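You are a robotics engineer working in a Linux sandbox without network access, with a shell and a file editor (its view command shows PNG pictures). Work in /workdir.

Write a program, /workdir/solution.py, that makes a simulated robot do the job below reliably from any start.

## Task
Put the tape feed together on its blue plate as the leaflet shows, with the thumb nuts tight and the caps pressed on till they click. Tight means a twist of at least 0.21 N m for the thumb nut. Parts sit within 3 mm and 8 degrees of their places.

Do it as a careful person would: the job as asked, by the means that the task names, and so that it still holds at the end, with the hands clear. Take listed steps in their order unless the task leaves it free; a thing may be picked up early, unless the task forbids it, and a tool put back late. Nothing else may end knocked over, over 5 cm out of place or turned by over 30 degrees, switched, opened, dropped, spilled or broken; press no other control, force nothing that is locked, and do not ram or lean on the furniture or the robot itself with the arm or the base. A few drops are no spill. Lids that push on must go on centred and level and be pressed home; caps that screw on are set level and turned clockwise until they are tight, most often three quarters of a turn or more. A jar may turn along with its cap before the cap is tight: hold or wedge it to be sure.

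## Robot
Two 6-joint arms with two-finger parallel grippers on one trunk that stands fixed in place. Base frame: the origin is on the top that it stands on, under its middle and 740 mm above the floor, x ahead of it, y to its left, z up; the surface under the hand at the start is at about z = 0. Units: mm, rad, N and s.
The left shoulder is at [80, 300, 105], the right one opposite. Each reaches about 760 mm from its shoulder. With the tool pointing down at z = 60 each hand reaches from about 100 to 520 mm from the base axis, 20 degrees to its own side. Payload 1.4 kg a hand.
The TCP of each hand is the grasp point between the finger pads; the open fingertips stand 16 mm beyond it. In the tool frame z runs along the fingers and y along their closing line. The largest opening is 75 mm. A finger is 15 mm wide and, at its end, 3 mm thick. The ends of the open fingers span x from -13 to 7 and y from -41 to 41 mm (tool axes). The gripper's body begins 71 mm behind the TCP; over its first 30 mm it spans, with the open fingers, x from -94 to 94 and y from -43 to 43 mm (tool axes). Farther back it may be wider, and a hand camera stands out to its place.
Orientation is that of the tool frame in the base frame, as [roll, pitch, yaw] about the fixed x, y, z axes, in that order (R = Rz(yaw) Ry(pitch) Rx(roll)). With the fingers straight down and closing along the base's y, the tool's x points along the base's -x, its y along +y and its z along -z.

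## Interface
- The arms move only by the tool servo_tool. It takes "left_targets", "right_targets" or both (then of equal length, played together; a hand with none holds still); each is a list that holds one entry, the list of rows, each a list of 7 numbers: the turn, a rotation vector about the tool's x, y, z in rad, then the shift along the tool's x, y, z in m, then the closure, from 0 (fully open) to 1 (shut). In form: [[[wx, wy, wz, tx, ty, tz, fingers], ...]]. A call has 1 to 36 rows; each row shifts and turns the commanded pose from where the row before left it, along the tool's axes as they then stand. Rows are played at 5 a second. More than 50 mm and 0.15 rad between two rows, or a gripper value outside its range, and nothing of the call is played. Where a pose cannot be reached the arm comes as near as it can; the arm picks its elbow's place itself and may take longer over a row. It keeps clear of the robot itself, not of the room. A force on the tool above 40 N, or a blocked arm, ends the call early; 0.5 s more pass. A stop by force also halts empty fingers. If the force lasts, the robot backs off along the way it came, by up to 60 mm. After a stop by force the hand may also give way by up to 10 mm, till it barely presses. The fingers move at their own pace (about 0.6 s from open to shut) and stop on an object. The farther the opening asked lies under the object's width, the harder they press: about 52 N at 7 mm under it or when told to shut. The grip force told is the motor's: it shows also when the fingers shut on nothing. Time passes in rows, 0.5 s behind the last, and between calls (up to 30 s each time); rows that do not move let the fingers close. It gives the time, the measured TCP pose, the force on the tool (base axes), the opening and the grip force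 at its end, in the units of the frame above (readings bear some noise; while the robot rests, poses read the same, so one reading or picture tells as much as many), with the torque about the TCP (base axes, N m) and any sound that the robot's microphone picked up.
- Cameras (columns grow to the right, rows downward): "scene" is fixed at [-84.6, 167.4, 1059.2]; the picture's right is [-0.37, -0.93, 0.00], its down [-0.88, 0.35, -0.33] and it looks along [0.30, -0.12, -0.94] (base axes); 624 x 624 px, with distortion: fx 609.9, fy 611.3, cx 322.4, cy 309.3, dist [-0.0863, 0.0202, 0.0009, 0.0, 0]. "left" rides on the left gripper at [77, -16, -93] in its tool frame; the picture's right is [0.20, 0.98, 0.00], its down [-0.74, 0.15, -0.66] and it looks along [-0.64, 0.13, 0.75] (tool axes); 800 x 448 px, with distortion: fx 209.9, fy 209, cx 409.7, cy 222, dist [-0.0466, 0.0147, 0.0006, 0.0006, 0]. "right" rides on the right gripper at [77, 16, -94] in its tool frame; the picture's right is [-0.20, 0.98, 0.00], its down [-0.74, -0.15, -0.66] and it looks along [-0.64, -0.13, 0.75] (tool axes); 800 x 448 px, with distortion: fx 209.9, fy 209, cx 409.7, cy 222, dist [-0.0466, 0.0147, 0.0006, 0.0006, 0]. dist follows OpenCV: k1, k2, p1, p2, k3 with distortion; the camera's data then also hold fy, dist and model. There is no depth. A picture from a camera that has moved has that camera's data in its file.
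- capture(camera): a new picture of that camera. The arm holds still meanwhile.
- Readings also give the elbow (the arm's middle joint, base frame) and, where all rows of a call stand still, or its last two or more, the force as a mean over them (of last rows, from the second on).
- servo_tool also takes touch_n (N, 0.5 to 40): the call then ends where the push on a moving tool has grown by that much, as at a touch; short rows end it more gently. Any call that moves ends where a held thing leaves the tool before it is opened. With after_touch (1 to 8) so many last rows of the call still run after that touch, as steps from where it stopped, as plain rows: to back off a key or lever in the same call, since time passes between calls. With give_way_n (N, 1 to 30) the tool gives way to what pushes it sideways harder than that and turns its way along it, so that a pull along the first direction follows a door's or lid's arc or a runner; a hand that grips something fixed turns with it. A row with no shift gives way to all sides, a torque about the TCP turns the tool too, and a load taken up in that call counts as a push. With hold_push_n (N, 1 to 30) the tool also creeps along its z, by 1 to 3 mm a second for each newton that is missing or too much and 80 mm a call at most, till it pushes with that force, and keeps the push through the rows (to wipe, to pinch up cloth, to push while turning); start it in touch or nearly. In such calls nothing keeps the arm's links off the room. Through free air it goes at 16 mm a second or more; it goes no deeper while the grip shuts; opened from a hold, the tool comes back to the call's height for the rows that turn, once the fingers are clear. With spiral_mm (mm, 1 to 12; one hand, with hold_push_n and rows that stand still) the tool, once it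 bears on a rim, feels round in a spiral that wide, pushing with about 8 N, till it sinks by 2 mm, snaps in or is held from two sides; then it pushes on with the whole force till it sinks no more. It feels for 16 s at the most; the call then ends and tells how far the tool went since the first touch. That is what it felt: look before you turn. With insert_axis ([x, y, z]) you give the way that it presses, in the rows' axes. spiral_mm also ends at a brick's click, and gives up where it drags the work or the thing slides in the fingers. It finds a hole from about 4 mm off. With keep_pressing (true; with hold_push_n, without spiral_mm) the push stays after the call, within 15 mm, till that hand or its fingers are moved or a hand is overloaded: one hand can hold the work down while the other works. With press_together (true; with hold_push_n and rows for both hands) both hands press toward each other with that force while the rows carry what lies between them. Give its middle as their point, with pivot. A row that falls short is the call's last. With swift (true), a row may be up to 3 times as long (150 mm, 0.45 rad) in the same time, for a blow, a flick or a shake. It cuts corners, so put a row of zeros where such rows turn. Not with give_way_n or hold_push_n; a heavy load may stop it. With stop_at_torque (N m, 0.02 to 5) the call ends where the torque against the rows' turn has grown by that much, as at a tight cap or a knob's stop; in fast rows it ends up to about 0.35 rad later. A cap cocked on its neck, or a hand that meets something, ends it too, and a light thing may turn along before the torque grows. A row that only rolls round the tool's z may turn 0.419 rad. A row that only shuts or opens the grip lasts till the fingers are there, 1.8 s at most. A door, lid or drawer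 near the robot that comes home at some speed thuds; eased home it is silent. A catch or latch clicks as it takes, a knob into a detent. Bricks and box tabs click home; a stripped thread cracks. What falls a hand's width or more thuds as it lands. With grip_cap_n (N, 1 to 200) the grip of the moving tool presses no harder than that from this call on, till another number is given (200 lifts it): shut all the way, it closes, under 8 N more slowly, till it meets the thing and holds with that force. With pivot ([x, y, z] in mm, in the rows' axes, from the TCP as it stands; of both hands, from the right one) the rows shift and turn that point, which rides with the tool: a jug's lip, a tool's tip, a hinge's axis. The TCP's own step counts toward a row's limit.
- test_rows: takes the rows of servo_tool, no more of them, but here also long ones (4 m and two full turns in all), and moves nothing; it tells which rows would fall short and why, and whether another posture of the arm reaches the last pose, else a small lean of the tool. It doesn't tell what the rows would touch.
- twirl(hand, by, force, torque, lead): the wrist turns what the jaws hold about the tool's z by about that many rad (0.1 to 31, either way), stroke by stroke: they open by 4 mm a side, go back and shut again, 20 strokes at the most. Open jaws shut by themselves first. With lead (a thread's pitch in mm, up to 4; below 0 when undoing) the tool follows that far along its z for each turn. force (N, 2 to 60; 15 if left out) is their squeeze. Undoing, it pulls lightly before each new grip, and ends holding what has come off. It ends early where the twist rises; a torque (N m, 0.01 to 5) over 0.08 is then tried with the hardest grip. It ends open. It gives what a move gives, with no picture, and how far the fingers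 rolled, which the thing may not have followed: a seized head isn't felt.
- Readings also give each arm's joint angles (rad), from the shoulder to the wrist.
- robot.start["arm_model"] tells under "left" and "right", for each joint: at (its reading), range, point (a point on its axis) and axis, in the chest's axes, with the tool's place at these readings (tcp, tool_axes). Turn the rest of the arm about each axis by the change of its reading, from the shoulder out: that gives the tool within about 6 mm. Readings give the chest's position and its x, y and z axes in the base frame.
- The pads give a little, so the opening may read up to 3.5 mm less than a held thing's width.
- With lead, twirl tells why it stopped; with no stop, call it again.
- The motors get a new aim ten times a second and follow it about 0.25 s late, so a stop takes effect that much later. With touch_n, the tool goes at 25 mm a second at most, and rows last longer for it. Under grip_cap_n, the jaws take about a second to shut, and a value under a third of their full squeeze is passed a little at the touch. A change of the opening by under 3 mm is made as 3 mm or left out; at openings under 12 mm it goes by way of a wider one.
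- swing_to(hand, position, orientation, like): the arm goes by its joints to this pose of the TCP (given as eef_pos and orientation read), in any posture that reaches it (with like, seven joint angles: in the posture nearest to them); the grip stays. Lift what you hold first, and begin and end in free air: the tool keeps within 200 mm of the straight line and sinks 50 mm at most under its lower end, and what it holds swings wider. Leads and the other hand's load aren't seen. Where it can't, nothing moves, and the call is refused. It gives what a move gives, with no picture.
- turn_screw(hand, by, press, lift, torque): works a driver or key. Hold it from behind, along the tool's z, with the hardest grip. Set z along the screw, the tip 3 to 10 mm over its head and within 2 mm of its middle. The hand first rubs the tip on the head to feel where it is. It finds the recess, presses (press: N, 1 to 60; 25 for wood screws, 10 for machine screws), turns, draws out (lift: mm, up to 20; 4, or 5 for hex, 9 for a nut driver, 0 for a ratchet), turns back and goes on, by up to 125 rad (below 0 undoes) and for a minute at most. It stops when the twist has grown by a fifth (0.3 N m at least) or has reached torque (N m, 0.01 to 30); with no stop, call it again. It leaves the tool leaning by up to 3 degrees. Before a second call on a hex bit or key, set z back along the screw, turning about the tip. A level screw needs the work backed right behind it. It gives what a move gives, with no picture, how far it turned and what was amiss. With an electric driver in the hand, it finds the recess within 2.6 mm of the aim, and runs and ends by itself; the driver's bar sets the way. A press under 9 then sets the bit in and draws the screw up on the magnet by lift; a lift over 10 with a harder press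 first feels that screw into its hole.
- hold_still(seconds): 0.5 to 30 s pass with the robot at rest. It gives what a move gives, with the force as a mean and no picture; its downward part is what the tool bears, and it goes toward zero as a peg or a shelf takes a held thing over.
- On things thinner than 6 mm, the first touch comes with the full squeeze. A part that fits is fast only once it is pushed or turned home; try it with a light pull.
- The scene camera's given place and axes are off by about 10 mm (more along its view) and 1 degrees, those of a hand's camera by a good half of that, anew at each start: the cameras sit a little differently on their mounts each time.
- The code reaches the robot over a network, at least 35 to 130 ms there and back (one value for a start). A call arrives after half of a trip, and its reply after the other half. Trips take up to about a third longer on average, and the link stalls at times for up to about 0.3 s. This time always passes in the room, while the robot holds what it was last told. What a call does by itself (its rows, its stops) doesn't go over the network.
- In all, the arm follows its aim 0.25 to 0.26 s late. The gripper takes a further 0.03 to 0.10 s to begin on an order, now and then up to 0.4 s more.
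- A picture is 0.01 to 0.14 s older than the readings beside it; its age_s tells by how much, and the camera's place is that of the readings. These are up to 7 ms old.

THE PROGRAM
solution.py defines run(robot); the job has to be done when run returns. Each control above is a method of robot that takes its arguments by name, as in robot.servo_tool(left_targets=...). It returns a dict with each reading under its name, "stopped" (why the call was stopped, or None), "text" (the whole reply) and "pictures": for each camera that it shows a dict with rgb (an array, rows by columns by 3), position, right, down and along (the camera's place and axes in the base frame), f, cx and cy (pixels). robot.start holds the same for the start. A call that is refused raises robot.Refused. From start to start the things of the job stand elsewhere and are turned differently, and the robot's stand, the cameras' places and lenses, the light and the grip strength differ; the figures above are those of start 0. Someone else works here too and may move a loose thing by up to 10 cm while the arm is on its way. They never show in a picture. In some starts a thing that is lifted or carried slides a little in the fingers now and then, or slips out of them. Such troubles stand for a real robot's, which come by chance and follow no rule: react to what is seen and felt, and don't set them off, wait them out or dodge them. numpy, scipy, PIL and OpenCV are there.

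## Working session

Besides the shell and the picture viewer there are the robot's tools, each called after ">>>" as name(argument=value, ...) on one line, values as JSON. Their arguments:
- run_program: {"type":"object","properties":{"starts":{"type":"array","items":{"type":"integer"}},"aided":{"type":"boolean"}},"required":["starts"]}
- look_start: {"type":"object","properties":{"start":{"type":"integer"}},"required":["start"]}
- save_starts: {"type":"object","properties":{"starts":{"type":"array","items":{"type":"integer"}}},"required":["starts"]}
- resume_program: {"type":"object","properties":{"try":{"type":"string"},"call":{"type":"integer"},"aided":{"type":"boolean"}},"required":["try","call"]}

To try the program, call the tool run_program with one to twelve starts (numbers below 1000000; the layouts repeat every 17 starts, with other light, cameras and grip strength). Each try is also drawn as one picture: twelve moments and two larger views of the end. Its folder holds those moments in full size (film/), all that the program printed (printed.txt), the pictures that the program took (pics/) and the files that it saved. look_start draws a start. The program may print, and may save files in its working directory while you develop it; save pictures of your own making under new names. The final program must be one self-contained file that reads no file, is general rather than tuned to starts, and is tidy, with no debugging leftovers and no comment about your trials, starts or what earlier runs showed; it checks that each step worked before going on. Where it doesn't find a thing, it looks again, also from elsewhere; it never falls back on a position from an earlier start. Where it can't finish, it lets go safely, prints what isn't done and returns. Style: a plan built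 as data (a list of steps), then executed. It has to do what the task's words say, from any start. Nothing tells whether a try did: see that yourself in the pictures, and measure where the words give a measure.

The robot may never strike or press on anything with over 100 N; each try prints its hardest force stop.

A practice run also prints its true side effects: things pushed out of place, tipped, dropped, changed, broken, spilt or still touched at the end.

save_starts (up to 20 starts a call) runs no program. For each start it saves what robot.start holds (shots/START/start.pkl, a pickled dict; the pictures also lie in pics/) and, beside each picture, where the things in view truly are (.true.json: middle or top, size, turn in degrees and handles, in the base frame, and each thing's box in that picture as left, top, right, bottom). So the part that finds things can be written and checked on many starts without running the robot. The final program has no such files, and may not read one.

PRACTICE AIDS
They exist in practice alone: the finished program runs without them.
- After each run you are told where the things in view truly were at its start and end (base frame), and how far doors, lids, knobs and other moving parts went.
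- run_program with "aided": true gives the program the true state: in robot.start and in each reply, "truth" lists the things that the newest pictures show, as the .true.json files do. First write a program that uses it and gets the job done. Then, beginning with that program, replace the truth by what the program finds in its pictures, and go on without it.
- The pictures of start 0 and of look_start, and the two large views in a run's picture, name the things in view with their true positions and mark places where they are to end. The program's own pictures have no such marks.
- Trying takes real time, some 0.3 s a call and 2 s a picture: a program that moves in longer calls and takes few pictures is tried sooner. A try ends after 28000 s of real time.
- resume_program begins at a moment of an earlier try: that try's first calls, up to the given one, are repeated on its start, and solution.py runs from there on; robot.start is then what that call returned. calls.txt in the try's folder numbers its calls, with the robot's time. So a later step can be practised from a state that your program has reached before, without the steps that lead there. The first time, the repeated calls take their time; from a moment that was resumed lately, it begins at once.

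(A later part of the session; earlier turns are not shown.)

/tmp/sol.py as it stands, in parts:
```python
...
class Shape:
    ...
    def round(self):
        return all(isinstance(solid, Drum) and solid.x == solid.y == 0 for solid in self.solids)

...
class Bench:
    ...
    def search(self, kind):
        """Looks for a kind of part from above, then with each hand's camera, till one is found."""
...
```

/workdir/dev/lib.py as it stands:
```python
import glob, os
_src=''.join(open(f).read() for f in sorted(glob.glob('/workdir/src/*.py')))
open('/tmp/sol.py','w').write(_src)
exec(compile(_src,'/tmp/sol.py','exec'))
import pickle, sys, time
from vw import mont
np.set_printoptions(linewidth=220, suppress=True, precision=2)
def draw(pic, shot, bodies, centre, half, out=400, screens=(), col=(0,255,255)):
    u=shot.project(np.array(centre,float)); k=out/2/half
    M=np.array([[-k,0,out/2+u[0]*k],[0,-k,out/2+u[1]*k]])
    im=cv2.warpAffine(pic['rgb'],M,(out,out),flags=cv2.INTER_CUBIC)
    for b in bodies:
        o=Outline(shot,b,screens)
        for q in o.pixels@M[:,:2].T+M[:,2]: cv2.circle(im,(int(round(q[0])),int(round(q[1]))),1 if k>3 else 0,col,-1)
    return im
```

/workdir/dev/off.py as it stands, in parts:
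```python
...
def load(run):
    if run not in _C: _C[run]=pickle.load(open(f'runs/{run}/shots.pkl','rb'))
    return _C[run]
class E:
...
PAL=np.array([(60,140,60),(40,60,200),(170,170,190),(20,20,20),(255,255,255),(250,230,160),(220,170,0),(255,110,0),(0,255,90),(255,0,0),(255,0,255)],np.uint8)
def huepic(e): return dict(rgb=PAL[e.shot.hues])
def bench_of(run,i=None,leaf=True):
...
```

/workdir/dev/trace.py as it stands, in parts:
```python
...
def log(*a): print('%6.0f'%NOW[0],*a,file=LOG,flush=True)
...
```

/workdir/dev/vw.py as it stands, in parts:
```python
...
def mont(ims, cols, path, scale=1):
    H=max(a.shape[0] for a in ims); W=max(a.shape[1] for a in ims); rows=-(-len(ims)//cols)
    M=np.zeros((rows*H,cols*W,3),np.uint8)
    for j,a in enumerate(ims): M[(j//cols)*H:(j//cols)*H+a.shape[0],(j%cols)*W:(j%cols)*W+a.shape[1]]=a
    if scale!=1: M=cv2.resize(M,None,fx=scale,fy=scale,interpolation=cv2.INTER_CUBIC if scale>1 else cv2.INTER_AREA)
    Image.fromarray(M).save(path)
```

```bash
cd /workdir && cat dev/off.py; cat dev/sv.py; cat dev/trace.py; cat mk.sh; ls runs | tail -20; cat dev/t35.py
```

```text
import sys; sys.path.insert(0,'dev')
from lib import *
KB={k.name:k for j in KINDS for k in (j,j.on_its_side)}
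_C={}
def load(run):
    if run not in _C: _C[run]=pickle.load(open(f'runs/{run}/shots.pkl','rb'))
    return _C[run]
class E:
    def __init__(s,run,i):
        e=s.e=load(run)[i]; s.pic=e['pic']; s.shot=Shot(e['pic'],Pose(*e['cam'])); s.tool=Pose(*e['tool']); s.plate=Pose(*e['plate'])
        s.fingers=Body(fingers(e['opening']),s.tool)
        s.load=e['load'] and Body(KB[e['load'][0]],s.tool@Pose(*e['load'][1:]))
        s.seated=[Body(KB[n],s.plate@Pose(p,R)) for n,p,R in e['seated']]
        s.loose=[Part(KB[n],Pose(p,R),sc,1.0) for n,p,R,sc in e['loose']]
        s.assembly=[Body(PLATE,s.plate)]+s.seated
    def nearest(s): return min(s.loose,key=lambda p:flat_gap(p.pose.p,s.tool.p))
PAL=np.array([(60,140,60),(40,60,200),(170,170,190),(20,20,20),(255,255,255),(250,230,160),(220,170,0),(255,110,0),(0,255,90),(255,0,0),(255,0,255)],np.uint8)
def huepic(e): return dict(rgb=PAL[e.shot.hues])
def bench_of(run,i=None,leaf=True):
    k=run.split('start')[1]
    class R: start=pickle.load(open(f'shots/{k}/start.pkl','rb'))
    b=Bench(R); c=pickle.load(open(f'runs/{run}/cal.pkl','rb'))
    b.calibration.values=c['values']; b.calibration.first_plate=Pose(*c['first']); b.scene_pose=Pose(*c['scene_pose'])
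    b.scene=Shot(R.start['pictures']['scene'],b.scene_pose)
    L=load(run); cal=[E(run,j) for j,e in enumerate(L) if e['tag']=='cal']
    if leaf:
        views=[]
        for e in cal:
            tool=b.calibration.tool(e.e['side'],Pose(*e.e['read']),e.e['angles']); back=b.calibration.plate.inverse
            e.shot.pose=back@tool@b.calibration.mount(e.e['side']); views.append((e.shot,[Body(e.fingers.shape,back@tool)]))
        b.leaflet=find_leaflet(views); b.fixtures.append(Body(LEAFLET,b.calibration.plate@b.leaflet))
    if i is not None:
        e=E(run,i); b.loose=e.loose; b.seated=[Body(KB[n],Pose(p,R)) for n,p,R in e.e['seated']]
    return b
import sys; sys.path.insert(0,'dev')
from lib import *
KB={k.name:k for j in KINDS for k in (j,j.on_its_side)}
def show(run,pats,half=90,out=400,cols=4,path='v/a.png',idx=None,over=True):
    L=pickle.load(open(f'runs/{run}/shots.pkl','rb')); ims=[]
    for i,e in enumerate(L):
        if (idx is None and any(p in e['tag'] for p in pats)) or (idx is not None and i in idx):
            S=Shot(e['pic'],Pose(*e['cam'])); T=Pose(*e['tool']); B=[]
            if e['load'] and over: B.append(Body(KB[e['load'][0]],T@Pose(*e['load'][1:])))
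            im=draw(e['pic'],S,B,T([0,0,25]),half,out)
            cv2.putText(im,'%d %s %.0f'%(i,e['tag'],e['t']),(4,16),0,0.5,(255,255,0)); ims.append(im)
    mont(ims,cols,path)
if __name__=='__main__':
    a=sys.argv[2:]
    half=int(a.pop(0)[1:]) if a[0][0]=='h' and a[0][1:].isdigit() else 80
    over=not (a[0]=='n' and a.pop(0))
    show(sys.argv[1],a,half,idx=[int(x) for x in a] if a[0].isdigit() else None,over=over)


# ======== development tracing (not part of the final program)
import pickle, time, traceback, functools
np.set_printoptions(linewidth=220, suppress=True, precision=1)
LOG=open('log.txt','w'); SHOTS=[]; TAG=['cal']; NOW=[0.0]; BENCH=[None]
def log(*a): print('%6.0f'%NOW[0],*a,file=LOG,flush=True)
def _pk(p): return (p.p,p.R)
def _look(self):
    r=self.robot.capture(camera=self.side); picture=r['pictures'][self.side]
    s=Shot(picture, self.pose @ self.calibration.mount(self.side))
    SHOTS.append(dict(pic=picture,side=self.side,cam=_pk(s.pose),tool=_pk(self.pose),opening=self.reading('opening'),truth=r.get('truth'),tag=TAG[0],t=self.reply['time_s'],
        plate=_pk(self.calibration.plate),load=self.load and (self.load.shape.name,self.load.pose.p,self.load.pose.R),
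        read=_pk(self.read),angles=self.angles,reply={k:v for k,v in self.reply.items() if k.startswith(self.side)},
        seated=[(b.shape.name,*_pk(b.pose)) for b in BENCH[0].seated], loose=[(b.shape.name,*_pk(b.pose),b.score) for b in BENCH[0].loose]))
    log('    shot',len(SHOTS)-1,TAG[0])
    return s
Hand.look=_look
KEYS=('stops so far','time_s','left_','right_','chest ')
_call=Hand.call
VERBOSE=[False]
def _traced_call(self,**a):
    try: return _call(self,**a)
    finally:
        NOW[0]=self.reply['time_s']
        extra=[l for l in self.reply['text'].split('\n') if not l.startswith(KEYS) and 'joints allow' not in l]
        if extra or self.reply['stopped']: log('    >>',self.reply['stopped'],extra)
        if VERBOSE[0]:
            q=BENCH[0].calibration.plate.inverse@self.pose
            log('      .',len(a[self.side+'_targets'][0]),'p',q.p,'yaw %.2f'%q.yaw,'lag',self.read.p-self.command.p,'F',self.reading('force'),'T',self.reading('wrist_torque'),'op',self.reading('opening'),self.reading('gripper_force'))
Hand.call=_traced_call
def _fmt(x):
    if isinstance(x,Pose): return '%s yaw %.2f'%(x.p,x.yaw)
    if isinstance(x,Move): return 'cost %.1f %s lean %.2f grip(%g,%g%s) from %s score %.2f to %s final %s'%(x.cost,x.hold.hand.side,x.hold.lean,x.hold.grip.width,x.hold.grip.back,',slant'*bool(x.hold.grip.slant)+',skew'*bool(x.hold.grip.skew)+',tight'*(x.hold.grip.spare<20)+',LYING'*bool(x.hold.kind.upright),_fmt(x.source),x.part.score,_fmt(x.target),x.final)
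    if isinstance(x,Part): return '%s %s sc %.2f gr %.2f'%(x.shape.name,_fmt(x.pose),x.score,x.grain)
    if isinstance(x,float): return '%.2f'%x
    if isinstance(x,(list,tuple)): return '['+', '.join(_fmt(y) for y in x)+']'
    return str(x)
def _trace(name,owner=None,verbose=None,tag=False):
    f=getattr(owner,name) if owner else globals()[name]
    @functools.wraps(f)
    def g(*a,**k):
        old,oldtag=VERBOSE[0],TAG[0]
        if verbose is not None: VERBOSE[0]=verbose
        if tag: TAG[0]=TAG[0].split(':')[0]+':'+name
        try:
            r=f(*a,**k); log('  ',name,'->',_fmt(r)); return r
        except Exception as e:
            log('  ',name,'!!',repr(e)); raise
        finally: VERBOSE[0],TAG[0]=old,oldtag
    setattr(owner,name,g) if owner else globals().__setitem__(name,g)
    return f,g
for n in ('allowed_move','stroke_range_',): 
    if n in globals(): _trace(n)
_new=dict([_trace('pick_up',tag=True),_trace('set_down',tag=True),_trace('recover',tag=True,verbose=True),_trace('thread_on',tag=True),_trace('lower'),
  _trace('press_home',tag=True,verbose=True),_trace('screw_down',tag=True,verbose=True),_trace('tighten'),_trace('height_on_post',tag=True),_trace('take_on_post',tag=True,verbose=True),_trace('search',Bench,tag=True),_trace('survey',Bench)])
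for s in PLAN:
    if s.fasten in _new: object.__setattr__(s,'fasten',_new[s.fasten])
_take_hold=take_hold
def take_hold(hold,pose):
    try: _take_hold(hold,pose)
    finally: log('   take_hold off',(pose@hold.tool).inverse(hold.hand.pose.p),'op',hold.hand.reading('opening'),hold.hand.reading('gripper_force'))
_best_fit=best_fit; QUIET=[0]
def best_fit(shot,body,*a,**k):
    f=_best_fit(shot,body,*a,**k)
    if not QUIET[0]: log('      fit',getattr(body.shape,'name','plate'),'sup %.2f col %.2f sh %.2f'%(f.support,f.colour,f.share),'moved',body.pose.twist_to(f.pose)*[1,1,1,57.3,57.3,57.3])
    return f
_take_in=Bench.take_in
def _traced_take_in(self,*a,**k):
    QUIET[0]+=1
    try: r=_take_in(self,*a,**k)
    finally: QUIET[0]-=1
    log('   take_in',' | '.join('%s %.0f,%.0f %.2f'%(p.shape.name,*p.pose.p[:2],p.score) for p in r)); return r
Bench.take_in=_traced_take_in
_get_ready=Bench.get_ready
def _traced_get_ready(self):
    BENCH[0]=self; _get_ready(self)
    log('plate',_fmt(self.calibration.plate),'cal',self.calibration.values*np.r_[[57.3]*10,1,1,1,[57.3]*3,[57.3]*10,1,1,1,[57.3]*3,1,57.3,57.3,1,1,57.3])
    if len(self.fixtures)>3: log('leaflet',_fmt(self.calibration.plate.inverse@self.fixtures[3].pose))
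    pickle.dump(dict(leaflet=_pk(self.fixtures[-1].pose),values=self.calibration.values,first=_pk(self.calibration.first_plate),scene_pose=_pk(self.scene_pose)),open('cal.pkl','wb'))
Bench.get_ready=_traced_get_ready
_carry_out=carry_out
def carry_out(bench,step):
    TAG[0]='%d'%PLAN.index(step); log('STEP',TAG[0],step); _carry_out(bench,step)
_run=run
def run(robot):
    try: _run(robot)
    except Exception:
        log(traceback.format_exc()); raise
    finally:
        log('END'); pickle.dump(SHOTS,open('shots.pkl','wb'))
_thread_on2=thread_on
def thread_on(bench,step,hold):
    pose=_thread_on2(bench,step,hold); hand=hold.hand
    if BIAS:
        TAG[0]+=':bias'; shot=hand.look(); TAG[0]=TAG[0][:-5]; QUIET[0]+=1
        tool=hand.pose; axes = np.kron(np.eye(2), tool.R); prior = axes @ stiffness([4, 1, 0.05 if step.kind.soft else 3], [0.015, 0.04, 0.03]) @ axes.T
        part=Body(step.kind,tool@hand.load.pose); plate,*parts=bench.assembly()
        f=best_fit(shot,part,prior,hand.screens()[:1],6); g=best_fit(shot,plate,camera_doubt(shot,plate,2.5,0.01),hand.screens()+parts+bench.loose)
        QUIET[0]-=1
        Y=turn(UP*tool.yaw); d=lambda p: ((p.p-g.pose(step.place.p))@Y)
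        log('   bias',step.kind.name.replace(' ','_'),hand.side,'%.2f %.2f %.2f'%tuple(d(part.pose)),'refit %.2f %.2f %.2f'%tuple(d(f.pose)),'sup %.2f %.2f'%(f.support,g.support))
    return pose
BIAS=False
#!/bin/bash
cd /workdir; cat src/*.py "$@" > solution.py; python -c "import ast;ast.parse(open('solution.py').read())"
025_start7
026_start1
026_start10
027_start17
027_start18
027_start19
027_start20
027_start22
027_start25
027_start27
027_start31
029_start21
029_start23
029_start24
029_start26
029_start28
029_start29
029_start30
029_start32
029_start33
from off import *
import json
from multiprocessing import Pool
NAMES={'brake washer':WASHER,'reel platter':PLATTER,'small tape reel':REEL,'keeper disc':KEEPER,'roller bush':BUSH,'drive roller':DRIVE_ROLLER,'pinch roller':PINCH_ROLLER,'roller bridge':BRIDGE,'guide roller':GUIDE_ROLLER,'tape guide':TAPE_GUIDE,'thumb nut':NUT,'post cap':CAP}
def one(k):
    class R: start=pickle.load(open(f'shots/{k}/start.pkl','rb'))
    try: b=Bench(R)
    except Exception as e: return '%d FAIL %r'%(k,e)
    pic=R.start['pictures']['scene']; shot=Shot(pic,camera_pose(pic)); plate=b.assembly()[0]
    y0=round((plate.pose.p[1]-19.4)/50)*50+19.4; true=Body(PLATE,Pose((365,y0,0)))
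    f=best_fit(shot,true,camera_doubt(shot,true,12,0.017),(),12,plate.pose); sp=true.pose@f.pose.inverse@shot.pose
    first=plate.pose; b.calibration.first_plate=true.pose; b.take_in(Shot(pic,sp))
    T=[t for t in json.load(open(f'shots/{k}/pics/000_scene.true.json'))['things'] if t['name'] in NAMES]
    out=[]; used=set()
    for t in T:
        c=[p for p in b.loose if p.shape is NAMES[t['name']] and flat_gap(p.pose.p,t['centre'])<20]
        if not c or c[0].score<0.7: out.append('%s@%d,%d:%.2f'%(t['name'].split()[-1],*t['centre'][:2],c[0].score if c else 0))
        used|=set(map(id,c))
    fp=['%s@%.0f,%.0f:%.2f'%(p.shape.name,*p.pose.p[:2],p.score) for p in b.loose if id(p) not in used and p.score>0.6 and p.shape is not CAP]
    return '%d plate %s y%.2f sup %.2f | weak %s | false %s'%(k,(first.p-true.pose.p)[:2].round(),first.yaw,f.support,' '.join(out),' '.join(fp))
if __name__=='__main__':
    with Pool(4) as p:
        for r in p.map(one,range(int(sys.argv[1]),int(sys.argv[2]))): print(r)
```

```bash
cd /workdir && ls runs/029_start33 runs/029_start33/* | head -40; grep -n -i "search\|survey\|take_in\|guide" runs/029_start33/log.txt | cut -c1-260 | head -60
```

```text
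runs/029_start33/cal.pkl
runs/029_start33/calls.txt
runs/029_start33/film.png
runs/029_start33/log.txt
runs/029_start33/printed.txt
runs/029_start33/shots.pkl
runs/029_start33/solution.py

runs/029_start33:
cal.pkl
calls.txt
film
film.png
log.txt
pics
printed.txt
shots.pkl
solution.py

runs/029_start33/film:
00_0s.png
01_26s.png
02_64s.png
03_89s.png
04_107s.png
05_133s.png
06_187s.png
07_226s.png
08_284s.png
09_353s.png
10_477s.png
11_535s.png

runs/029_start33/pics:
000_left.json
000_left.png
000_right.json
000_right.png
000_scene.json
000_scene.png
66:    89    take_in pinch roller 333,-394 0.99 | drive roller 212,-20 0.96 | bush 473,-319 1.00 | brake washer 170,-111 0.98 | thumb nut 274,79 0.94 | thumb nut 114,53 0.94 | cap 477,-275 1.00 | thumb nut 193,52 0.94 | bridge 176,-262 0.99 | guide roller 365,
67:    89    take_in drive roller 212,-20 0.98 | pinch roller 333,-394 0.99 | bush 473,-319 1.00 | brake washer 170,-111 1.00 | cap 477,-275 1.00 | guide roller 365,-297 0.94 | thumb nut 274,79 0.93 | bridge 176,-262 0.99 | thumb nut 193,52 0.93 | cap 423,-321
74:    98    take_in pinch roller 330,-391 0.99 | cap 419,-317 0.96 | bush 456,-365 0.82 | guide roller 362,-293 0.90 | cap 471,-272 0.95
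80:   105    take_in bush 456,-367 0.94 | cap 471,-272 0.93 | cap 419,-317 0.78
99:   140    take_in reel 472,-57 0.97 | cap 472,-274 1.00 | bush 451,-127 0.89 | cap 419,-320 1.00 | guide roller 363,-297 0.69
118:   176    take_in drive roller 223,-21 0.98 | brake washer 180,-110 0.99 | thumb nut 127,53 0.84
135:   209    take_in pinch roller 333,-394 0.98 | drive roller 212,-20 0.98 | thumb nut 193,52 0.94 | cap 477,-275 1.00 | guide roller 365,-297 0.94 | bridge 176,-262 0.99 | cap 423,-321 0.98 | thumb nut 274,79 0.92 | thumb nut 114,53 0.91 | reel 476,-55 0.81
136:   209    survey -> None
137:   216     shot 38 3:search
138:   216    take_in drive roller 223,-22 1.00 | thumb nut 282,76 0.94 | cap 477,-273 1.00 | thumb nut 127,51 0.85 | cap 424,-318 0.90 | guide roller 369,-295 0.70
139:   220     shot 39 3:search
140:   220    take_in thumb nut 280,76 0.94 | cap 421,-318 1.00 | cap 473,-273 0.97 | reel 473,-56 0.82 | platter 260,199 0.85
141:   220    search -> None
144:   231    take_in drive roller 221,-28 1.00 | thumb nut 280,70 0.99 | thumb nut 202,45 0.93 | platter 261,195 0.91
163:   272    take_in pinch roller 333,-390 0.98 | cap 474,-271 1.00 | cap 422,-317 0.95 | guide roller 365,-293 0.85
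182:   302    take_in drive roller 222,-23 0.99 | thumb nut 127,51 0.95 | thumb nut 283,75 0.98
198:   331 STEP 6 guide roller on the far guide post
201:   335    take_in guide roller 364,-294 0.97 | cap 473,-273 1.00 | cap 421,-318 0.97
203:   338       fit guide roller sup 0.92 col 1.00 sh 1.00 moved [-0.1  0.5 -0.4 -0.  -0.1  0. ]
206:   342       fit guide roller sup 0.88 col 0.99 sh 0.87 moved [ 0.8 -0.3 -1.  -0.3 -0.  -0. ]
209:   346       fit guide roller sup 0.97 col 0.80 sh 0.87 moved [ 0.2  0.  -0.5 -0.6  1.1 -0. ]
215:   359       fit guide roller sup 0.95 col 1.00 sh 0.95 moved [ 0.5  1.   1.4 -0.  -0.7  0. ]
217:   359 STEP 7 guide roller on the near guide post
218:   364    take_in cap 477,-275 1.00 | cap 423,-321 1.00 | thumb nut 193,52 0.93 | bridge 176,-262 0.99 | thumb nut 274,79 0.91 | thumb nut 114,53 0.88 | reel 476,-54 0.82 | platter on its side 362,7 0.66 | platter on its side 347,18 0.56
219:   364    survey -> None
220:   372     shot 60 7:search
221:   372    take_in thumb nut 127,50 0.93 | cap 477,-273 1.00 | thumb nut 282,75 0.91 | cap 424,-319 0.97
222:   375     shot 61 7:search
223:   375    take_in thumb nut 280,75 0.96 | cap 473,-274 1.00 | cap 421,-319 1.00
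224:   378     shot 62 7:search
225:   378    take_in cap 472,-272 0.96 | cap 420,-318 0.87
226:   380     shot 63 7:search
227:   380    take_in cap 473,-271 1.00 | cap 421,-317 0.92
228:   383     shot 64 7:search
229:   383    take_in cap 421,-318 0.67
230:   386     shot 65 7:search
231:   386    take_in thumb nut 203,50 0.98 | thumb nut 281,76 0.91 | cap 423,-318 0.97 | thumb nut 126,51 0.81
232:   391     shot 66 7:search
233:   391    take_in bridge 183,-261 0.93 | cap 474,-275 0.58
234:   400     shot 67 7:search
235:   400    take_in cap 422,-318 0.97 | cap 474,-272 0.96 | tape guide 136,-380 0.80
236:   412     shot 68 7:search
237:   412    take_in keeper 523,179 0.99 | thumb nut 281,72 0.97 | thumb nut 203,47 0.92 | thumb nut 126,48 0.87
238:   415     shot 69 7:search
239:   415    take_in keeper 519,180 0.99 | thumb nut 279,74 0.93 | reel 470,-58 0.52
240:   419     shot 70 7:search
241:   419    take_in keeper 516,179 0.99
242:   422     shot 71 7:search
243:   422    take_in 
244:   425     shot 72 7:search
245:   425    take_in keeper 518,177 0.99
246:   428     shot 73 7:search
247:   428    take_in thumb nut 202,47 0.96 | thumb nut 279,73 0.95 | thumb nut 125,50 0.83
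248:   434     shot 74 7:search
249:   434    take_in keeper 519,179 0.99 | thumb nut 279,72 0.77 | tape guide 233,377 0.43
250:   443     shot 75 7:search
251:   443    take_in 
252:   443    search -> None
253:   448    take_in thumb nut 274,79 0.94 | cap 477,-275 1.00 | cap 423,-321 1.00 | thumb nut 193,52 0.93 | bridge 176,-262 0.99 | thumb nut 114,53 0.86 | reel 476,-54 0.84 | platter on its side 361,7 0.65 | platter on its side 347,18 0.58
254:   448    survey -> None
```

```bash
cd /workdir && cat dev/lib.py; cat > dev/t40.py <<'EOF'
from off import *
run='029_start33'
b=bench_of(run,61)
ims=[]
P=np.array([500,-100,10.])
pic=pickle.load(open('shots/33/start.pkl','rb'))['pictures']['scene']
ims.append(draw(pic,b.scene,[b.fixtures[3]],P,50,400)); ims.append(draw(dict(rgb=PAL[b.scene.hues]),b.scene,[],P,50,400))
for i in (61,62,69):
    e=E(run,i)
    ims.append(draw(e.pic,e.shot,[b.fixtures[3]],P,70,400)); ims.append(draw(huepic(e),e.shot,[],P,70,400))
mont(ims,4,'v/a.png')
EOF
ls shots | tr '\n' ' '; python dev/t40.py
```

```text
import glob, os
_src=''.join(open(f).read() for f in sorted(glob.glob('/workdir/src/*.py')))
open('/tmp/sol.py','w').write(_src)
exec(compile(_src,'/tmp/sol.py','exec'))
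import pickle, sys, time
from vw import mont
np.set_printoptions(linewidth=220, suppress=True, precision=2)
def draw(pic, shot, bodies, centre, half, out=400, screens=(), col=(0,255,255)):
    u=shot.project(np.array(centre,float)); k=out/2/half
    M=np.array([[-k,0,out/2+u[0]*k],[0,-k,out/2+u[1]*k]])
    im=cv2.warpAffine(pic['rgb'],M,(out,out),flags=cv2.INTER_CUBIC)
    for b in bodies:
        o=Outline(shot,b,screens)
        for q in o.pixels@M[:,:2].T+M[:,2]: cv2.circle(im,(int(round(q[0])),int(round(q[1]))),1 if k>3 else 0,col,-1)
    return im
0 1 10 11 12 13 14 15 16 2 3 4 40 41 42 43 44 45 46 47 48 49 5 50 51 52 53 54 55 56 57 58 59 6 7 8 9 Traceback (most recent call last):
  File "/workdir/dev/t40.py", line 3, in <module>
    b=bench_of(run,61)
  File "/workdir/dev/off.py", line 21, in bench_of
    class R: start=pickle.load(open(f'shots/{k}/start.pkl','rb'))
  File "/workdir/dev/off.py", line 21, in R
    class R: start=pickle.load(open(f'shots/{k}/start.pkl','rb'))
                               ~~~~^^^^^^^^^^^^^^^^^^^^^^^^^^^^^
FileNotFoundError: [Errno 2] No such file or directory: 'shots/33/start.pkl'
```

>>> save_starts(starts=[29,33])

```text
shots/29: start.pkl, pics/000_scene.true.json, pics/000_right.true.json, pics/000_left.true.json
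shots/33: start.pkl, pics/000_scene.true.json, pics/000_right.true.json, pics/000_left.true.json
```

```bash
cd /workdir && python dev/t40.py
```

```text
(no output)
```

View /workdir/v/a.png

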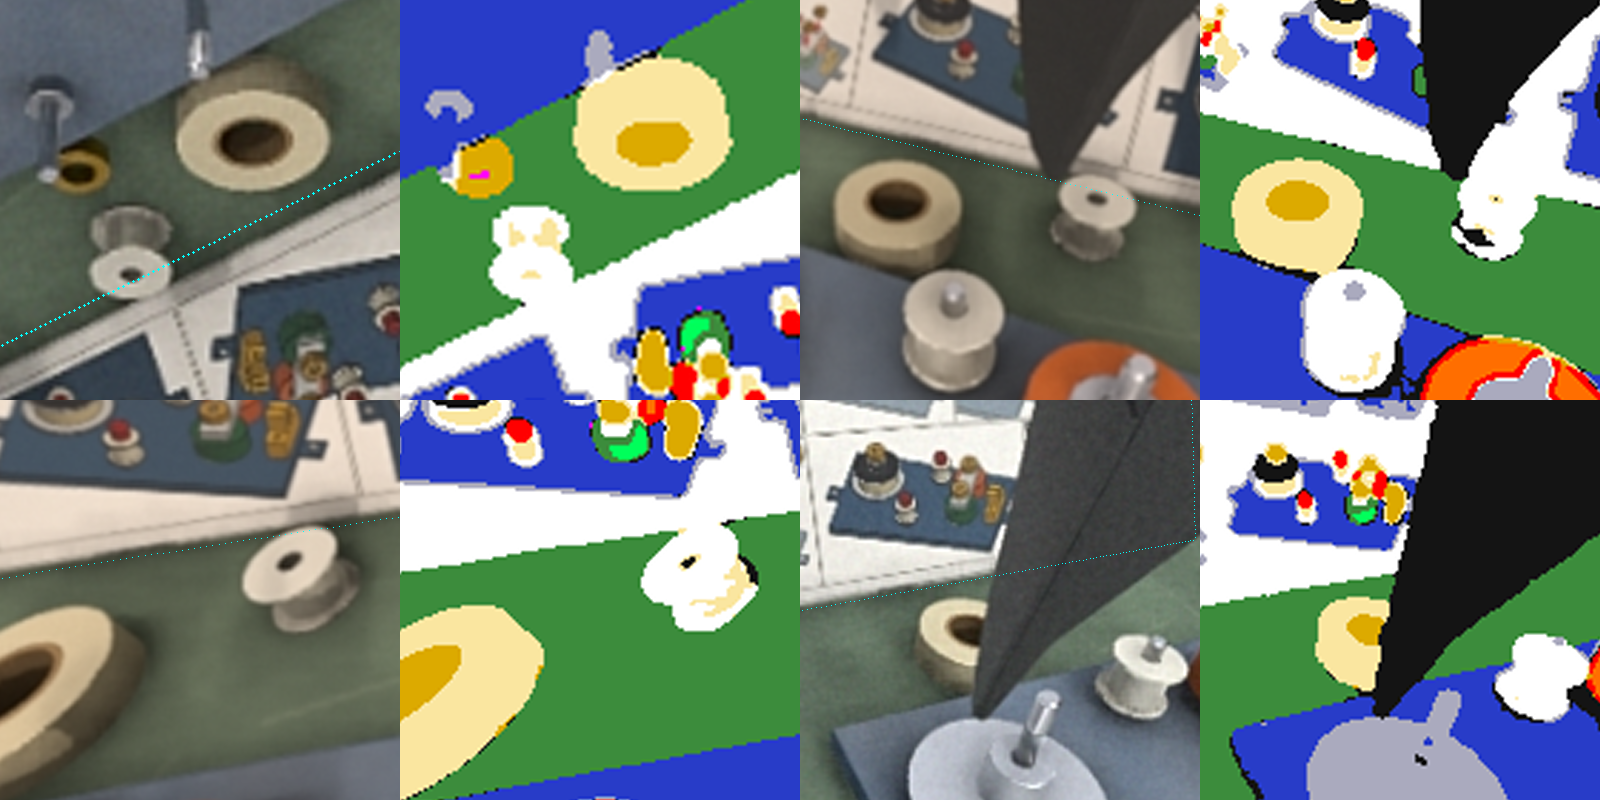

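```bash
cd /workdir && grep -n "STEP 16" runs/029_start29/log.txt; sed -n "$(grep -n 'STEP 16' runs/029_start29/log.txt | cut -d: -f1),+45p" runs/029_start29/log.txt | cut -c1-250; cat runs/029_start29/printed.txt | tail
```

```text
562:  1010 STEP 16 thumb nut on the near axle
  1010 STEP 16 thumb nut on the near axle
  1018    allowed_move -> cost 5.9 left lean 0.57 grip(27.5,0) from [140.  307.8   0.1] yaw 0.37 score 0.97 to [ 190. -150.    0.] yaw 3.10 final False
  1024     shot 109 16:pick_up
  1024    take_in thumb nut 138,305 1.00
  1027     shot 110 16:pick_up
  1027       fit thumb nut sup 1.00 col 1.00 sh 1.00 moved [0.6 0.6 0.2 0.  0.  0. ]
  1029    take_hold off [-0.8  1.3  7.9] op 26.8 40.9
  1030    pick_up -> None
  1046    lower -> 10.91
  1048    set_down !! Mishap('something lies where the thumb nut was to be set down')
  1049       . 1 p [-127.9 -164.8   69.5] yaw 3.12 lag [ 2.8 -0.9  1.5] F [-0.1, 0.4, -2.6] T [-0.01, -0.04, -0.02] op 26.8 50.2
  1053       . 15 p [-124.7  100.4   67.1] yaw -2.01 lag [ 0.9 -1.3  3.3] F [-0.6, 0.9, 0.5] T [0.05, -0.04, -0.01] op 26.8 50.8
  1054       . 4 p [-125.6  102.7   28.3] yaw -2.00 lag [0.3 0.4 3.1] F [0.2, 0.4, 0.5] T [0.05, -0.03, -0.02] op 26.8 49.9
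  1055       . 1 p [-125.9  101.9   26.7] yaw -2.00 lag [-0.1  0.6  3.5] F [-0.4, 0.7, 3.1] T [-0.07, 0.02, 0.0] op 26.8 50.5
  1056       . 1 p [-125.5  102.8   26.3] yaw -2.00 lag [-0.1  1.6  5.2] F [-1.2, -1.4, 7.7] T [-0.12, 0.08, -0.01] op 26.8 50.6
  1057       . 1 p [-125.5  103.2   26.2] yaw -2.01 lag [-0.1  3.   7. ] F [-1.3, -4.0, 7.3] T [-0.07, 0.12, -0.01] op 26.8 50.5
  1058       . 1 p [-124.6  104.2   26.2] yaw -2.00 lag [0.7 5.6 9. ] F [-1.5, -6.1, 8.7] T [-0.05, 0.06, 0.0] op 26.8 50.8
  1058       . 1 p [-124.8  103.9   25.9] yaw -2.00 lag [ 1.3  7.9 10.6] F [-1.4, -0.9, 7.1] T [-0.06, -0.02, -0.03] op 26.8 50.9
  1059       . 1 p [-125.3  103.4   25.3] yaw -2.00 lag [ 1.5  9.5 12. ] F [0.2, -1.3, 7.6] T [-0.07, 0.05, 0.05] op 26.8 50.8
  1059    lower -> 10.50
  1060       . 3 p [-126.6   90.9   59.4] yaw -1.99 lag [-0.  -3.  -3.1] F [-0.3, -0.3, -1.5] T [-0.07, -0.03, 0.05] op 26.8 51.0
  1060    set_down !! Mishap('something lies where the thumb nut was to be set down')
  1061       . 1 p [-126.4   91.5   71.4] yaw -1.99 lag [ 0.2 -2.3 -2.5] F [-0.3, -0.1, -1.6] T [-0.08, -0.06, -0.02] op 26.8 51.0
  1063       . 3 p [-127.   127.2   65.3] yaw -1.93 lag [-1.6  0.6  1.5] F [0.6, -2.9, -0.7] T [0.04, 0.03, -0.03] op 26.8 50.4
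  1064       . 4 p [-126.1  128.5   28.4] yaw -1.92 lag [-1.6  2.3  2.3] F [-0.5, 0.2, 1.1] T [0.01, 0.04, 0.01] op 26.8 50.2
  1065       . 1 p [-125.6  127.7   26.7] yaw -1.92 lag [-1.9  3.3  2. ] F [-2.0, 2.4, 2.1] T [-0.06, 0.1, 0.0] op 26.8 50.3
  1066       . 1 p [-125.5  127.8   26.7] yaw -1.92 lag [-2.1  4.6  4.1] F [-0.4, -2.0, 3.2] T [0.0, 0.1, 0.05] op 26.8 50.2
  1067       . 1 p [-125.3  127.9   26.5] yaw -1.92 lag [-2.   5.9  5.8] F [-2.0, 0.8, 4.6] T [-0.09, 0.03, 0.03] op 26.8 50.5
  1068       . 1 p [-125.2  128.1   26.5] yaw -1.93 lag [-1.9  7.5  7.7] F [0.0, -3.8, 5.8] T [-0.03, 0.07, 0.05] op 26.8 50.7
  1068       . 1 p [-125.   128.3   26.2] yaw -1.93 lag [-1.6  9.2  9.3] F [-2.9, -2.7, 6.4] T [-0.07, -0.01, 0.01] op 26.8 50.7
  1069       . 1 p [-124.9  128.    26. ] yaw -1.93 lag [-1.1 10.6 11.1] F [-1.5, -3.5, 4.6] T [-0.04, 0.01, 0.01] op 26.8 50.3
  1069    lower -> 11.13
  1070       . 3 p [-122.1  116.    62.3] yaw -1.93 lag [ 1.4 -1.3 -1.8] F [0.7, -0.5, -1.9] T [-0.04, -0.06, -0.03] op 26.8 50.6
  1070    set_down !! Mishap('something lies where the thumb nut was to be set down')
  1071       . 1 p [-122.6  117.    71.8] yaw -1.93 lag [ 1.  -0.4 -0.8] F [0.0, -1.2, -2.0] T [-0.07, -0.06, 0.02] op 26.8 50.8
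  1073       . 3 p [-124.8  153.2   66.5] yaw -1.85 lag [0.3 1.9 2.7] F [-0.1, -3.4, -1.3] T [0.06, -0.01, -0.03] op 26.8 50.8
  1074       . 4 p [-125.   151.6   28.2] yaw -1.83 lag [0.3 1.2 2.6] F [0.3, 0.1, 0.8] T [0.03, 0.01, -0.03] op 26.8 50.6
  1075       . 1 p [-125.   150.8   26.7] yaw -1.83 lag [0.3 0.6 3.1] F [0.7, 1.3, 2.8] T [-0.03, 0.01, -0.02] op 26.8 51.1
  1076       . 1 p [-125.1  152.2   26.3] yaw -1.84 lag [0.3 1.4 4.7] F [-0.8, -1.5, 5.5] T [-0.09, 0.03, 0.06] op 26.8 50.9
  1077       . 1 p [-124.9  153.    26.1] yaw -1.84 lag [0.4 3.  6.5] F [-0.8, -1.7, 7.7] T [-0.16, 0.05, 0.03] op 26.8 51.1
  1078       . 1 p [-125.   153.5   26. ] yaw -1.85 lag [0.5 5.2 8.4] F [-1.4, -5.4, 6.2] T [-0.08, 0.05, 0.0] op 26.8 50.9
  1078       . 1 p [-125.4  153.8   25.9] yaw -1.84 lag [ 0.2  7.6 10.3] F [-0.3, -5.4, 7.4] T [-0.09, 0.1, 0.03] op 26.8 50.6
  1079       . 1 p [-125.2  153.5   25.5] yaw -1.83 lag [ 0.1  9.8 11.8] F [-1.4, 2.0, 5.7] T [-0.02, -0.03, -0.06] op 26.8 50.9
  1079    lower -> 10.66
  1080       . 3 p [-124.6  142.    60.9] yaw -1.82 lag [ 0.5 -1.7 -2. ] F [0.5, 0.3, -1.8] T [0.0, -0.02, 0.0] op 26.8 50.7
  1080    set_down !! Mishap('something lies where the thumb nut was to be set down')
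bush on the near axle: the bush is not where it was seen before
bush on the near axle: the bush is not where it was seen before
bridge on the axles: the bridge is not where it was seen before
thumb nut on the near axle: something lies where the thumb nut was to be set down
Stopped: the thumb nut could not be set down. Not done: thumb nut on the near axle.
```

```bash
cd /workdir && L=runs/029_start24/log.txt; sed -n "$(grep -n 'STEP 0 ' $L | cut -d: -f1),$(grep -n 'STEP 6 ' $L | cut -d: -f1)p" $L | grep -v "shot\|take_in" | cut -c1-200; grep "^.\{6\} plate" $L
```

```text
    87 STEP 0 bush on the far axle
    87    allowed_move -> cost 1.4 right lean 0.24 grip(24,0) from [ 282.6 -250.3   -0. ] yaw 0.22 score 0.90 to [384.1   3.   12. ] yaw 0.75 final True
   101       fit bush sup 0.98 col 1.00 sh 1.00 moved [-0.5 -0.1 -0.1 -0.  -0.  -0. ]
   105    take_hold off [-0.5  0.6  0.9] op 22.8 49.5
   106       fit bush sup 0.99 col 1.00 sh 0.81 moved [ 0.7 -0.   0.4  0.  -0.3 -0. ]
   106    pick_up -> None
   110       fit bush sup 0.96 col 1.00 sh 0.76 moved [ 0.4  0.3 -0.4  0.8 -0.5 -0. ]
   110       fit plate sup 0.84 col 0.92 sh 0.97 moved [-0.2  0.1  0.3  0.1  0.3  0. ]
   124    lower -> -0.03
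   124    thread_on -> [384.1   3.1  12.1] yaw 0.75
   128       fit plate sup 0.85 col 0.92 sh 0.94 moved [ 2.3  0.8  0.7  0.2 -0.2 -0.1]
   128       fit bush sup 0.91 col 1.00 sh 0.73 moved [ 0.3 -0.5 -0.2  0.4 -0.3 -0. ]
   128    height_on_post -> -0.15
   128 STEP 1 bush on the near axle
   128    allowed_move -> cost 1.1 right lean 0.12 grip(24,0) from [231.6 118.7  -0.1] yaw 1.18 score 0.86 to [330.    3.3  12. ] yaw 1.38 final True
   136       fit bush sup 0.98 col 1.00 sh 1.00 moved [ 0.3  0.4  0.8  0.1 -0.   0. ]
   142    take_hold off [ 5.2 -0.6  0.3] op 22.3 49.4
   143       fit bush sup 1.00 col 1.00 sh 0.72 moved [ 0.6  0.9 -0.2  1.  -0.4  0. ]
   143    pick_up -> None
   146       fit bush sup 1.00 col 1.00 sh 0.73 moved [ 0.   0.1 -0.1 -0.5  0.2  0. ]
   146       fit plate sup 0.87 col 0.93 sh 0.76 moved [-1.4  0.2  1.  -0.  -0.2  0.2]
   157    lower -> 30.87
   159       fit bush sup 0.92 col 0.88 sh 0.74 moved [-0.3 -0.8  0.8 -1.3  0.5 -0. ]
   159       fit plate sup 0.85 col 0.92 sh 0.74 moved [ 0.4  0.3  1.  -0.  -0.1  0.1]
   167    lower -> 31.73
   169       fit bush sup 0.93 col 0.85 sh 0.72 moved [ 0.1  0.3 -0.3  0.5  0.  -0. ]
   169       fit plate sup 0.86 col 0.91 sh 0.70 moved [-1.   0.4 -0.1  0.1  0.2  0. ]
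   176    lower -> 31.81
   178       fit bush sup 0.98 col 1.00 sh 0.73 moved [-0.  -0.1  0.2 -0.3  0.1 -0. ]
   178       fit plate sup 0.84 col 0.92 sh 0.75 moved [ 0.2  0.2  0.1  0.  -0.1  0.1]
   189    lower -> 0.33
   189    thread_on -> [330.2   3.5  12. ] yaw 1.39
   192       fit plate sup 0.90 col 0.94 sh 0.76 moved [ 2.2  3.   0.4  0.5 -0.4  0.1]
   192       fit bush sup 0.95 col 1.00 sh 0.65 moved [-0.5  0.2 -0.1  0.4 -0.4 -0. ]
   192    height_on_post -> -0.13
   192 STEP 2 brake washer on the spindle
   199    allowed_move -> cost 0.3 left lean 0.00 grip(40,0) from [192.1 203.2  -1.5] yaw -0.63 score 0.98 to [372.6 150.3  12. ] yaw -0.45 final True
   208       fit brake washer sup 0.98 col 1.00 sh 1.00 moved [-0.5  0.2 -0.1 -0.  -0.1  0. ]
   210    take_hold off [-0.5  0.8  1.3] op 37.9 14.0
   211       fit brake washer sup 0.93 col 1.00 sh 0.86 moved [-0.3 -0.  -0.   0.9  2.1 -0. ]
   211    pick_up -> None
   215       fit brake washer sup 0.94 col 1.00 sh 0.86 moved [ 0.  -0.  -0.   0.1  0.6 -0. ]
   215       fit plate sup 0.87 col 0.89 sh 0.85 moved [-0.3  0.9 -0.5  0.1  0.1  0. ]
   230    lower -> 0.60
   230    thread_on -> [372.1 151.2  11.8] yaw -0.44
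   234       fit plate sup 0.83 col 0.89 sh 0.92 moved [ 1.4  0.3 -0.   0.1 -0.4 -0. ]
   234       fit brake washer sup 1.00 col 1.00 sh 0.87 moved [ 0.4 -0.6  0.5 -0.1 -0.4 -0. ]
   234    height_on_post -> 0.49
   234 STEP 3 platter on the spindle
   234    allowed_move -> cost 0.4 left lean 0.00 grip(24,0) from [189.3 330.8   0.9] yaw 0.77 score 0.93 to [372.2 150.7  20. ] yaw -0.45 final True
   242       fit platter sup 0.91 col 1.00 sh 0.88 moved [-0.2 -0.9  0.4  0.2  0.  -0. ]
   244    take_hold off [-2.2 -0.2  0.8] op 23.5 42.7
   246       fit platter sup 0.96 col 1.00 sh 0.88 moved [ 0.9  0.9 -0.4  0.5 -0.1  0. ]
   246    pick_up -> None
   250       fit platter sup 0.98 col 1.00 sh 0.88 moved [-0.2  0.1  0.2 -0.1 -0.   0. ]
   250       fit plate sup 0.87 col 0.90 sh 0.78 moved [-1.4  0.1 -0.6  0.1  0.2 -0.1]
   263    lower -> 0.57
   263    thread_on -> [371.3 150.6  19.7] yaw -0.45
   267       fit plate sup 0.87 col 0.90 sh 0.91 moved [ 1.4  0.2 -0.5 -0.1 -0.3  0. ]
   267       fit platter sup 0.94 col 1.00 sh 0.96 moved [ 0.   0.4  1.8 -0.4 -0.5 -0. ]
   267    height_on_post -> 1.82
   267 STEP 4 pinch roller on the far axle
   273    allowed_move -> cost 1.0 right lean 0.24 grip(51,0) from [243.5 -87.2   0.9] yaw 0.86 score 1.00 to [383.8   3.7  22. ] yaw 0.75 final True
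   278    pick_up !! Mishap('the pinch roller is not where it was seen before')
   280       . 1 p [-111.3 -165.5   69.2] yaw 0.84 lag [ 1.9 -2.7 -1.6] F [-0.4, -1.0, 0.9] T [-0.04, -0.01, -0.02] op 75.0 0.1
   280       . 1 p [-110.9 -164.9   70.1] yaw 0.84 lag [ 2.3 -2.2 -3.1] F [-0.5, -0.8, -1.3] T [-0.02, 0.02, -0.06] op 75.0 0.1
   280    recover -> None
   280    allowed_move -> cost 0.9 right lean 0.24 grip(51,0) from [215.  -25.3  -0.7] yaw 1.33 score 0.99 to [383.8   3.7  22. ] yaw 0.75 final True
   287       fit pinch roller sup 1.00 col 1.00 sh 1.00 moved [ 1.3 -1.3  1.  -0.1 -0.1 -0. ]
   294    take_hold off [-0.9 -1.2  1.8] op 50.2 40.5
   295       fit pinch roller sup 0.98 col 1.00 sh 0.93 moved [ 0.7  1.7  0.4 -0.3 -0.1 -0. ]
   295    pick_up -> None
   299       fit pinch roller sup 0.98 col 1.00 sh 0.93 moved [ 0.2  0.2 -0.2  0.6 -0.3 -0. ]
   299       fit plate sup 0.84 col 0.91 sh 0.72 moved [-0.4 -0.2 -0.  -0.1  0.1 -0. ]
   312    lower -> -0.29
   312    thread_on -> [383.4   3.6  22.1] yaw 0.75
   315       fit plate sup 0.83 col 0.84 sh 0.80 moved [ 1.   0.6 -0.2  0.1 -0.1  0.1]
   315       fit pinch roller sup 0.97 col 1.00 sh 0.91 moved [ 0.3  0.2 -0.3  0.3 -0.6  0. ]
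   315    height_on_post -> -0.33
   315 STEP 5 drive roller on the near axle
   315    allowed_move -> cost 1.1 right lean 0.12 grip(51,0) from [205.5  36.3  -0.9] yaw 1.16 score 0.83 to [329.4   3.9  22. ] yaw 0.30 final True
   322       fit drive roller sup 0.98 col 1.00 sh 1.00 moved [-0.5  0.1 -0.1 -0.1 -0.1  0. ]
   326    take_hold off [-0.8  1.   0.9] op 49.6 49.5
   327       fit drive roller sup 1.00 col 1.00 sh 0.92 moved [ 0.7  0.7  0.1  0.2 -0.6 -0. ]
   327    pick_up -> None
   331       fit drive roller sup 0.98 col 1.00 sh 0.92 moved [-0.2  0.1  0.1  0.2  1.1 -0. ]
   331       fit plate sup 0.91 col 0.94 sh 0.66 moved [ 1.1 -1.1 -0.5 -0.2 -0.2 -0.1]
   341    lower -> 22.20
   343       fit drive roller sup 0.98 col 1.00 sh 0.92 moved [ 0.3 -0.1 -0.2 -0.2 -1.2 -0. ]
   343       fit plate sup 0.89 col 0.89 sh 0.66 moved [-0.8  1.4  0.4 -0.1 -0.2  0. ]
   349    lower -> 20.96
   351       fit drive roller sup 1.00 col 1.00 sh 0.92 moved [ 0.   0.  -0.   0.1  0.   0. ]
   351       fit plate sup 0.87 col 0.89 sh 0.65 moved [ 0.5  0.2  0.1 -0.1 -0.2 -0.2]
   357    lower -> 21.61
   359       fit drive roller sup 1.00 col 1.00 sh 0.92 moved [-0.1  0.   0.1  0.1  0.   0. ]
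   359       fit plate sup 0.87 col 0.88 sh 0.66 moved [ 1.3  0.1  0.8  0.1 -0.2 -0.3]
   366    lower -> 19.44
   369       fit drive roller sup 0.98 col 1.00 sh 0.93 moved [-0.2 -0.   0.1  0.   1.  -0. ]
   369       fit plate sup 0.88 col 0.87 sh 0.68 moved [-0.9  1.1  0.2  0.  -0.1  0.1]
   374    lower -> 21.91
   376       fit drive roller sup 0.99 col 1.00 sh 0.92 moved [-0.1 -0.   0.  -0.   0.2  0. ]
   376       fit plate sup 0.85 col 0.84 sh 0.68 moved [-0.5  2.5  1.   0.3 -0.3  0. ]
   384    lower -> 20.57
   386       fit drive roller sup 0.98 col 1.00 sh 0.93 moved [-0.3  0.1  0.2  0.1  0.9 -0. ]
   386       fit plate sup 0.84 col 0.85 sh 0.67 moved [-0.9  0.4  0.8  0.  -0.1  0.1]
   392    lower -> 21.05
   394       fit drive roller sup 0.98 col 1.00 sh 0.93 moved [ 0.3 -0.  -0.2 -0.1 -0.8 -0. ]
   394       fit plate sup 0.86 col 0.86 sh 0.66 moved [ 0.8 -0.3  0.6  0.  -0.2 -0.3]
   403    lower -> -0.88
   403    thread_on -> [329.9   3.9  22.4] yaw 0.02
   405       fit plate sup 0.86 col 0.86 sh 0.81 moved [ 0.2  1.6 -0.4  0.2 -0.3  0.1]
   405       fit drive roller sup 0.99 col 0.99 sh 0.93 moved [ 0.2 -0.   0.2 -0.1 -0.4 -0. ]
   405    height_on_post -> 0.24
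   405 STEP 6 guide roller on the far guide post
    87 plate [357.   69.4   0. ] yaw -0.00 cal [  0.6   0.5   0.2   1.5   1.7   0.4   0.4  -0.5   0.9   0.5  -6.6   1.7   5.6  -0.4  -0.1   0.1   0.1  -0.1   0.5   1.5   0.    0.5   0.5  -0.2   0.6   0.3  -0.   -0.7   1.2   0.5  -0.6  -0.2  -3.3   0.1  -1.3  -4.
```

```bash
cd /workdir && cat > dev/t41.py <<'EOF'
import glob,re,collections,sys
H=collections.defaultdict(collections.Counter); at=collections.defaultdict(list)
for f in sorted(glob.glob('runs/0[2-9]*/log.txt')):
    if f<'runs/'+sys.argv[1]: continue
    n=[];kind=None
    for l in open(f):
        m=re.search(r'STEP \d+ (.*) on the',l)
        if m: kind=m.group(1); n=[]
        if 'pick_up ->' in l: n=[]
        m=re.search(r'lower -> (\S+)',l)
        if m: n.append(float(m.group(1)))
        if 'thread_on ' in l and ('->' in l or '!!' in l) and 'shot' not in l:
            H[kind][len(n) if '->' in l else 'X']+=1; at[kind]+=[round(x) for x in n[:-1]]; n=[]
for k in H: print(k.ljust(14),dict(sorted(H[k].items(),key=lambda e:str(e[0]))),dict(sorted(collections.Counter(at[k]).items())))
EOF
python dev/t41.py 023
```

```text
bush           {1: 45, 2: 3, 3: 1, 4: 1} {31: 2, 32: 4, 33: 1, 34: 1}
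brake washer   {1: 25} {}
platter        {1: 24, 2: 1, 'X': 2} {54: 1}
pinch roller   {1: 23, 2: 2} {21: 1, 22: 1}
drive roller   {1: 24, 8: 1, 'X': 1} {19: 1, 21: 3, 22: 3}
guide roller   {1: 48, 2: 1} {32: 1}
reel           {1: 21, 2: 2, 3: 1} {17: 1, 19: 2, 20: 1}
bridge         {1: 18, 2: 5, 3: 1} {24: 1, 26: 2, 27: 4}
keeper         {1: 24} {}
tape guide     {1: 20, 2: 4} {15: 4}
cap            {1: 46, 3: 1} {7: 1, 8: 1}
thumb nut      {1: 53, 2: 9, 3: 3, 5: 2, 'X': 1} {3: 1, 5: 1, 6: 7, 7: 8, 8: 2, 9: 2, 10: 1, 11: 1}
```

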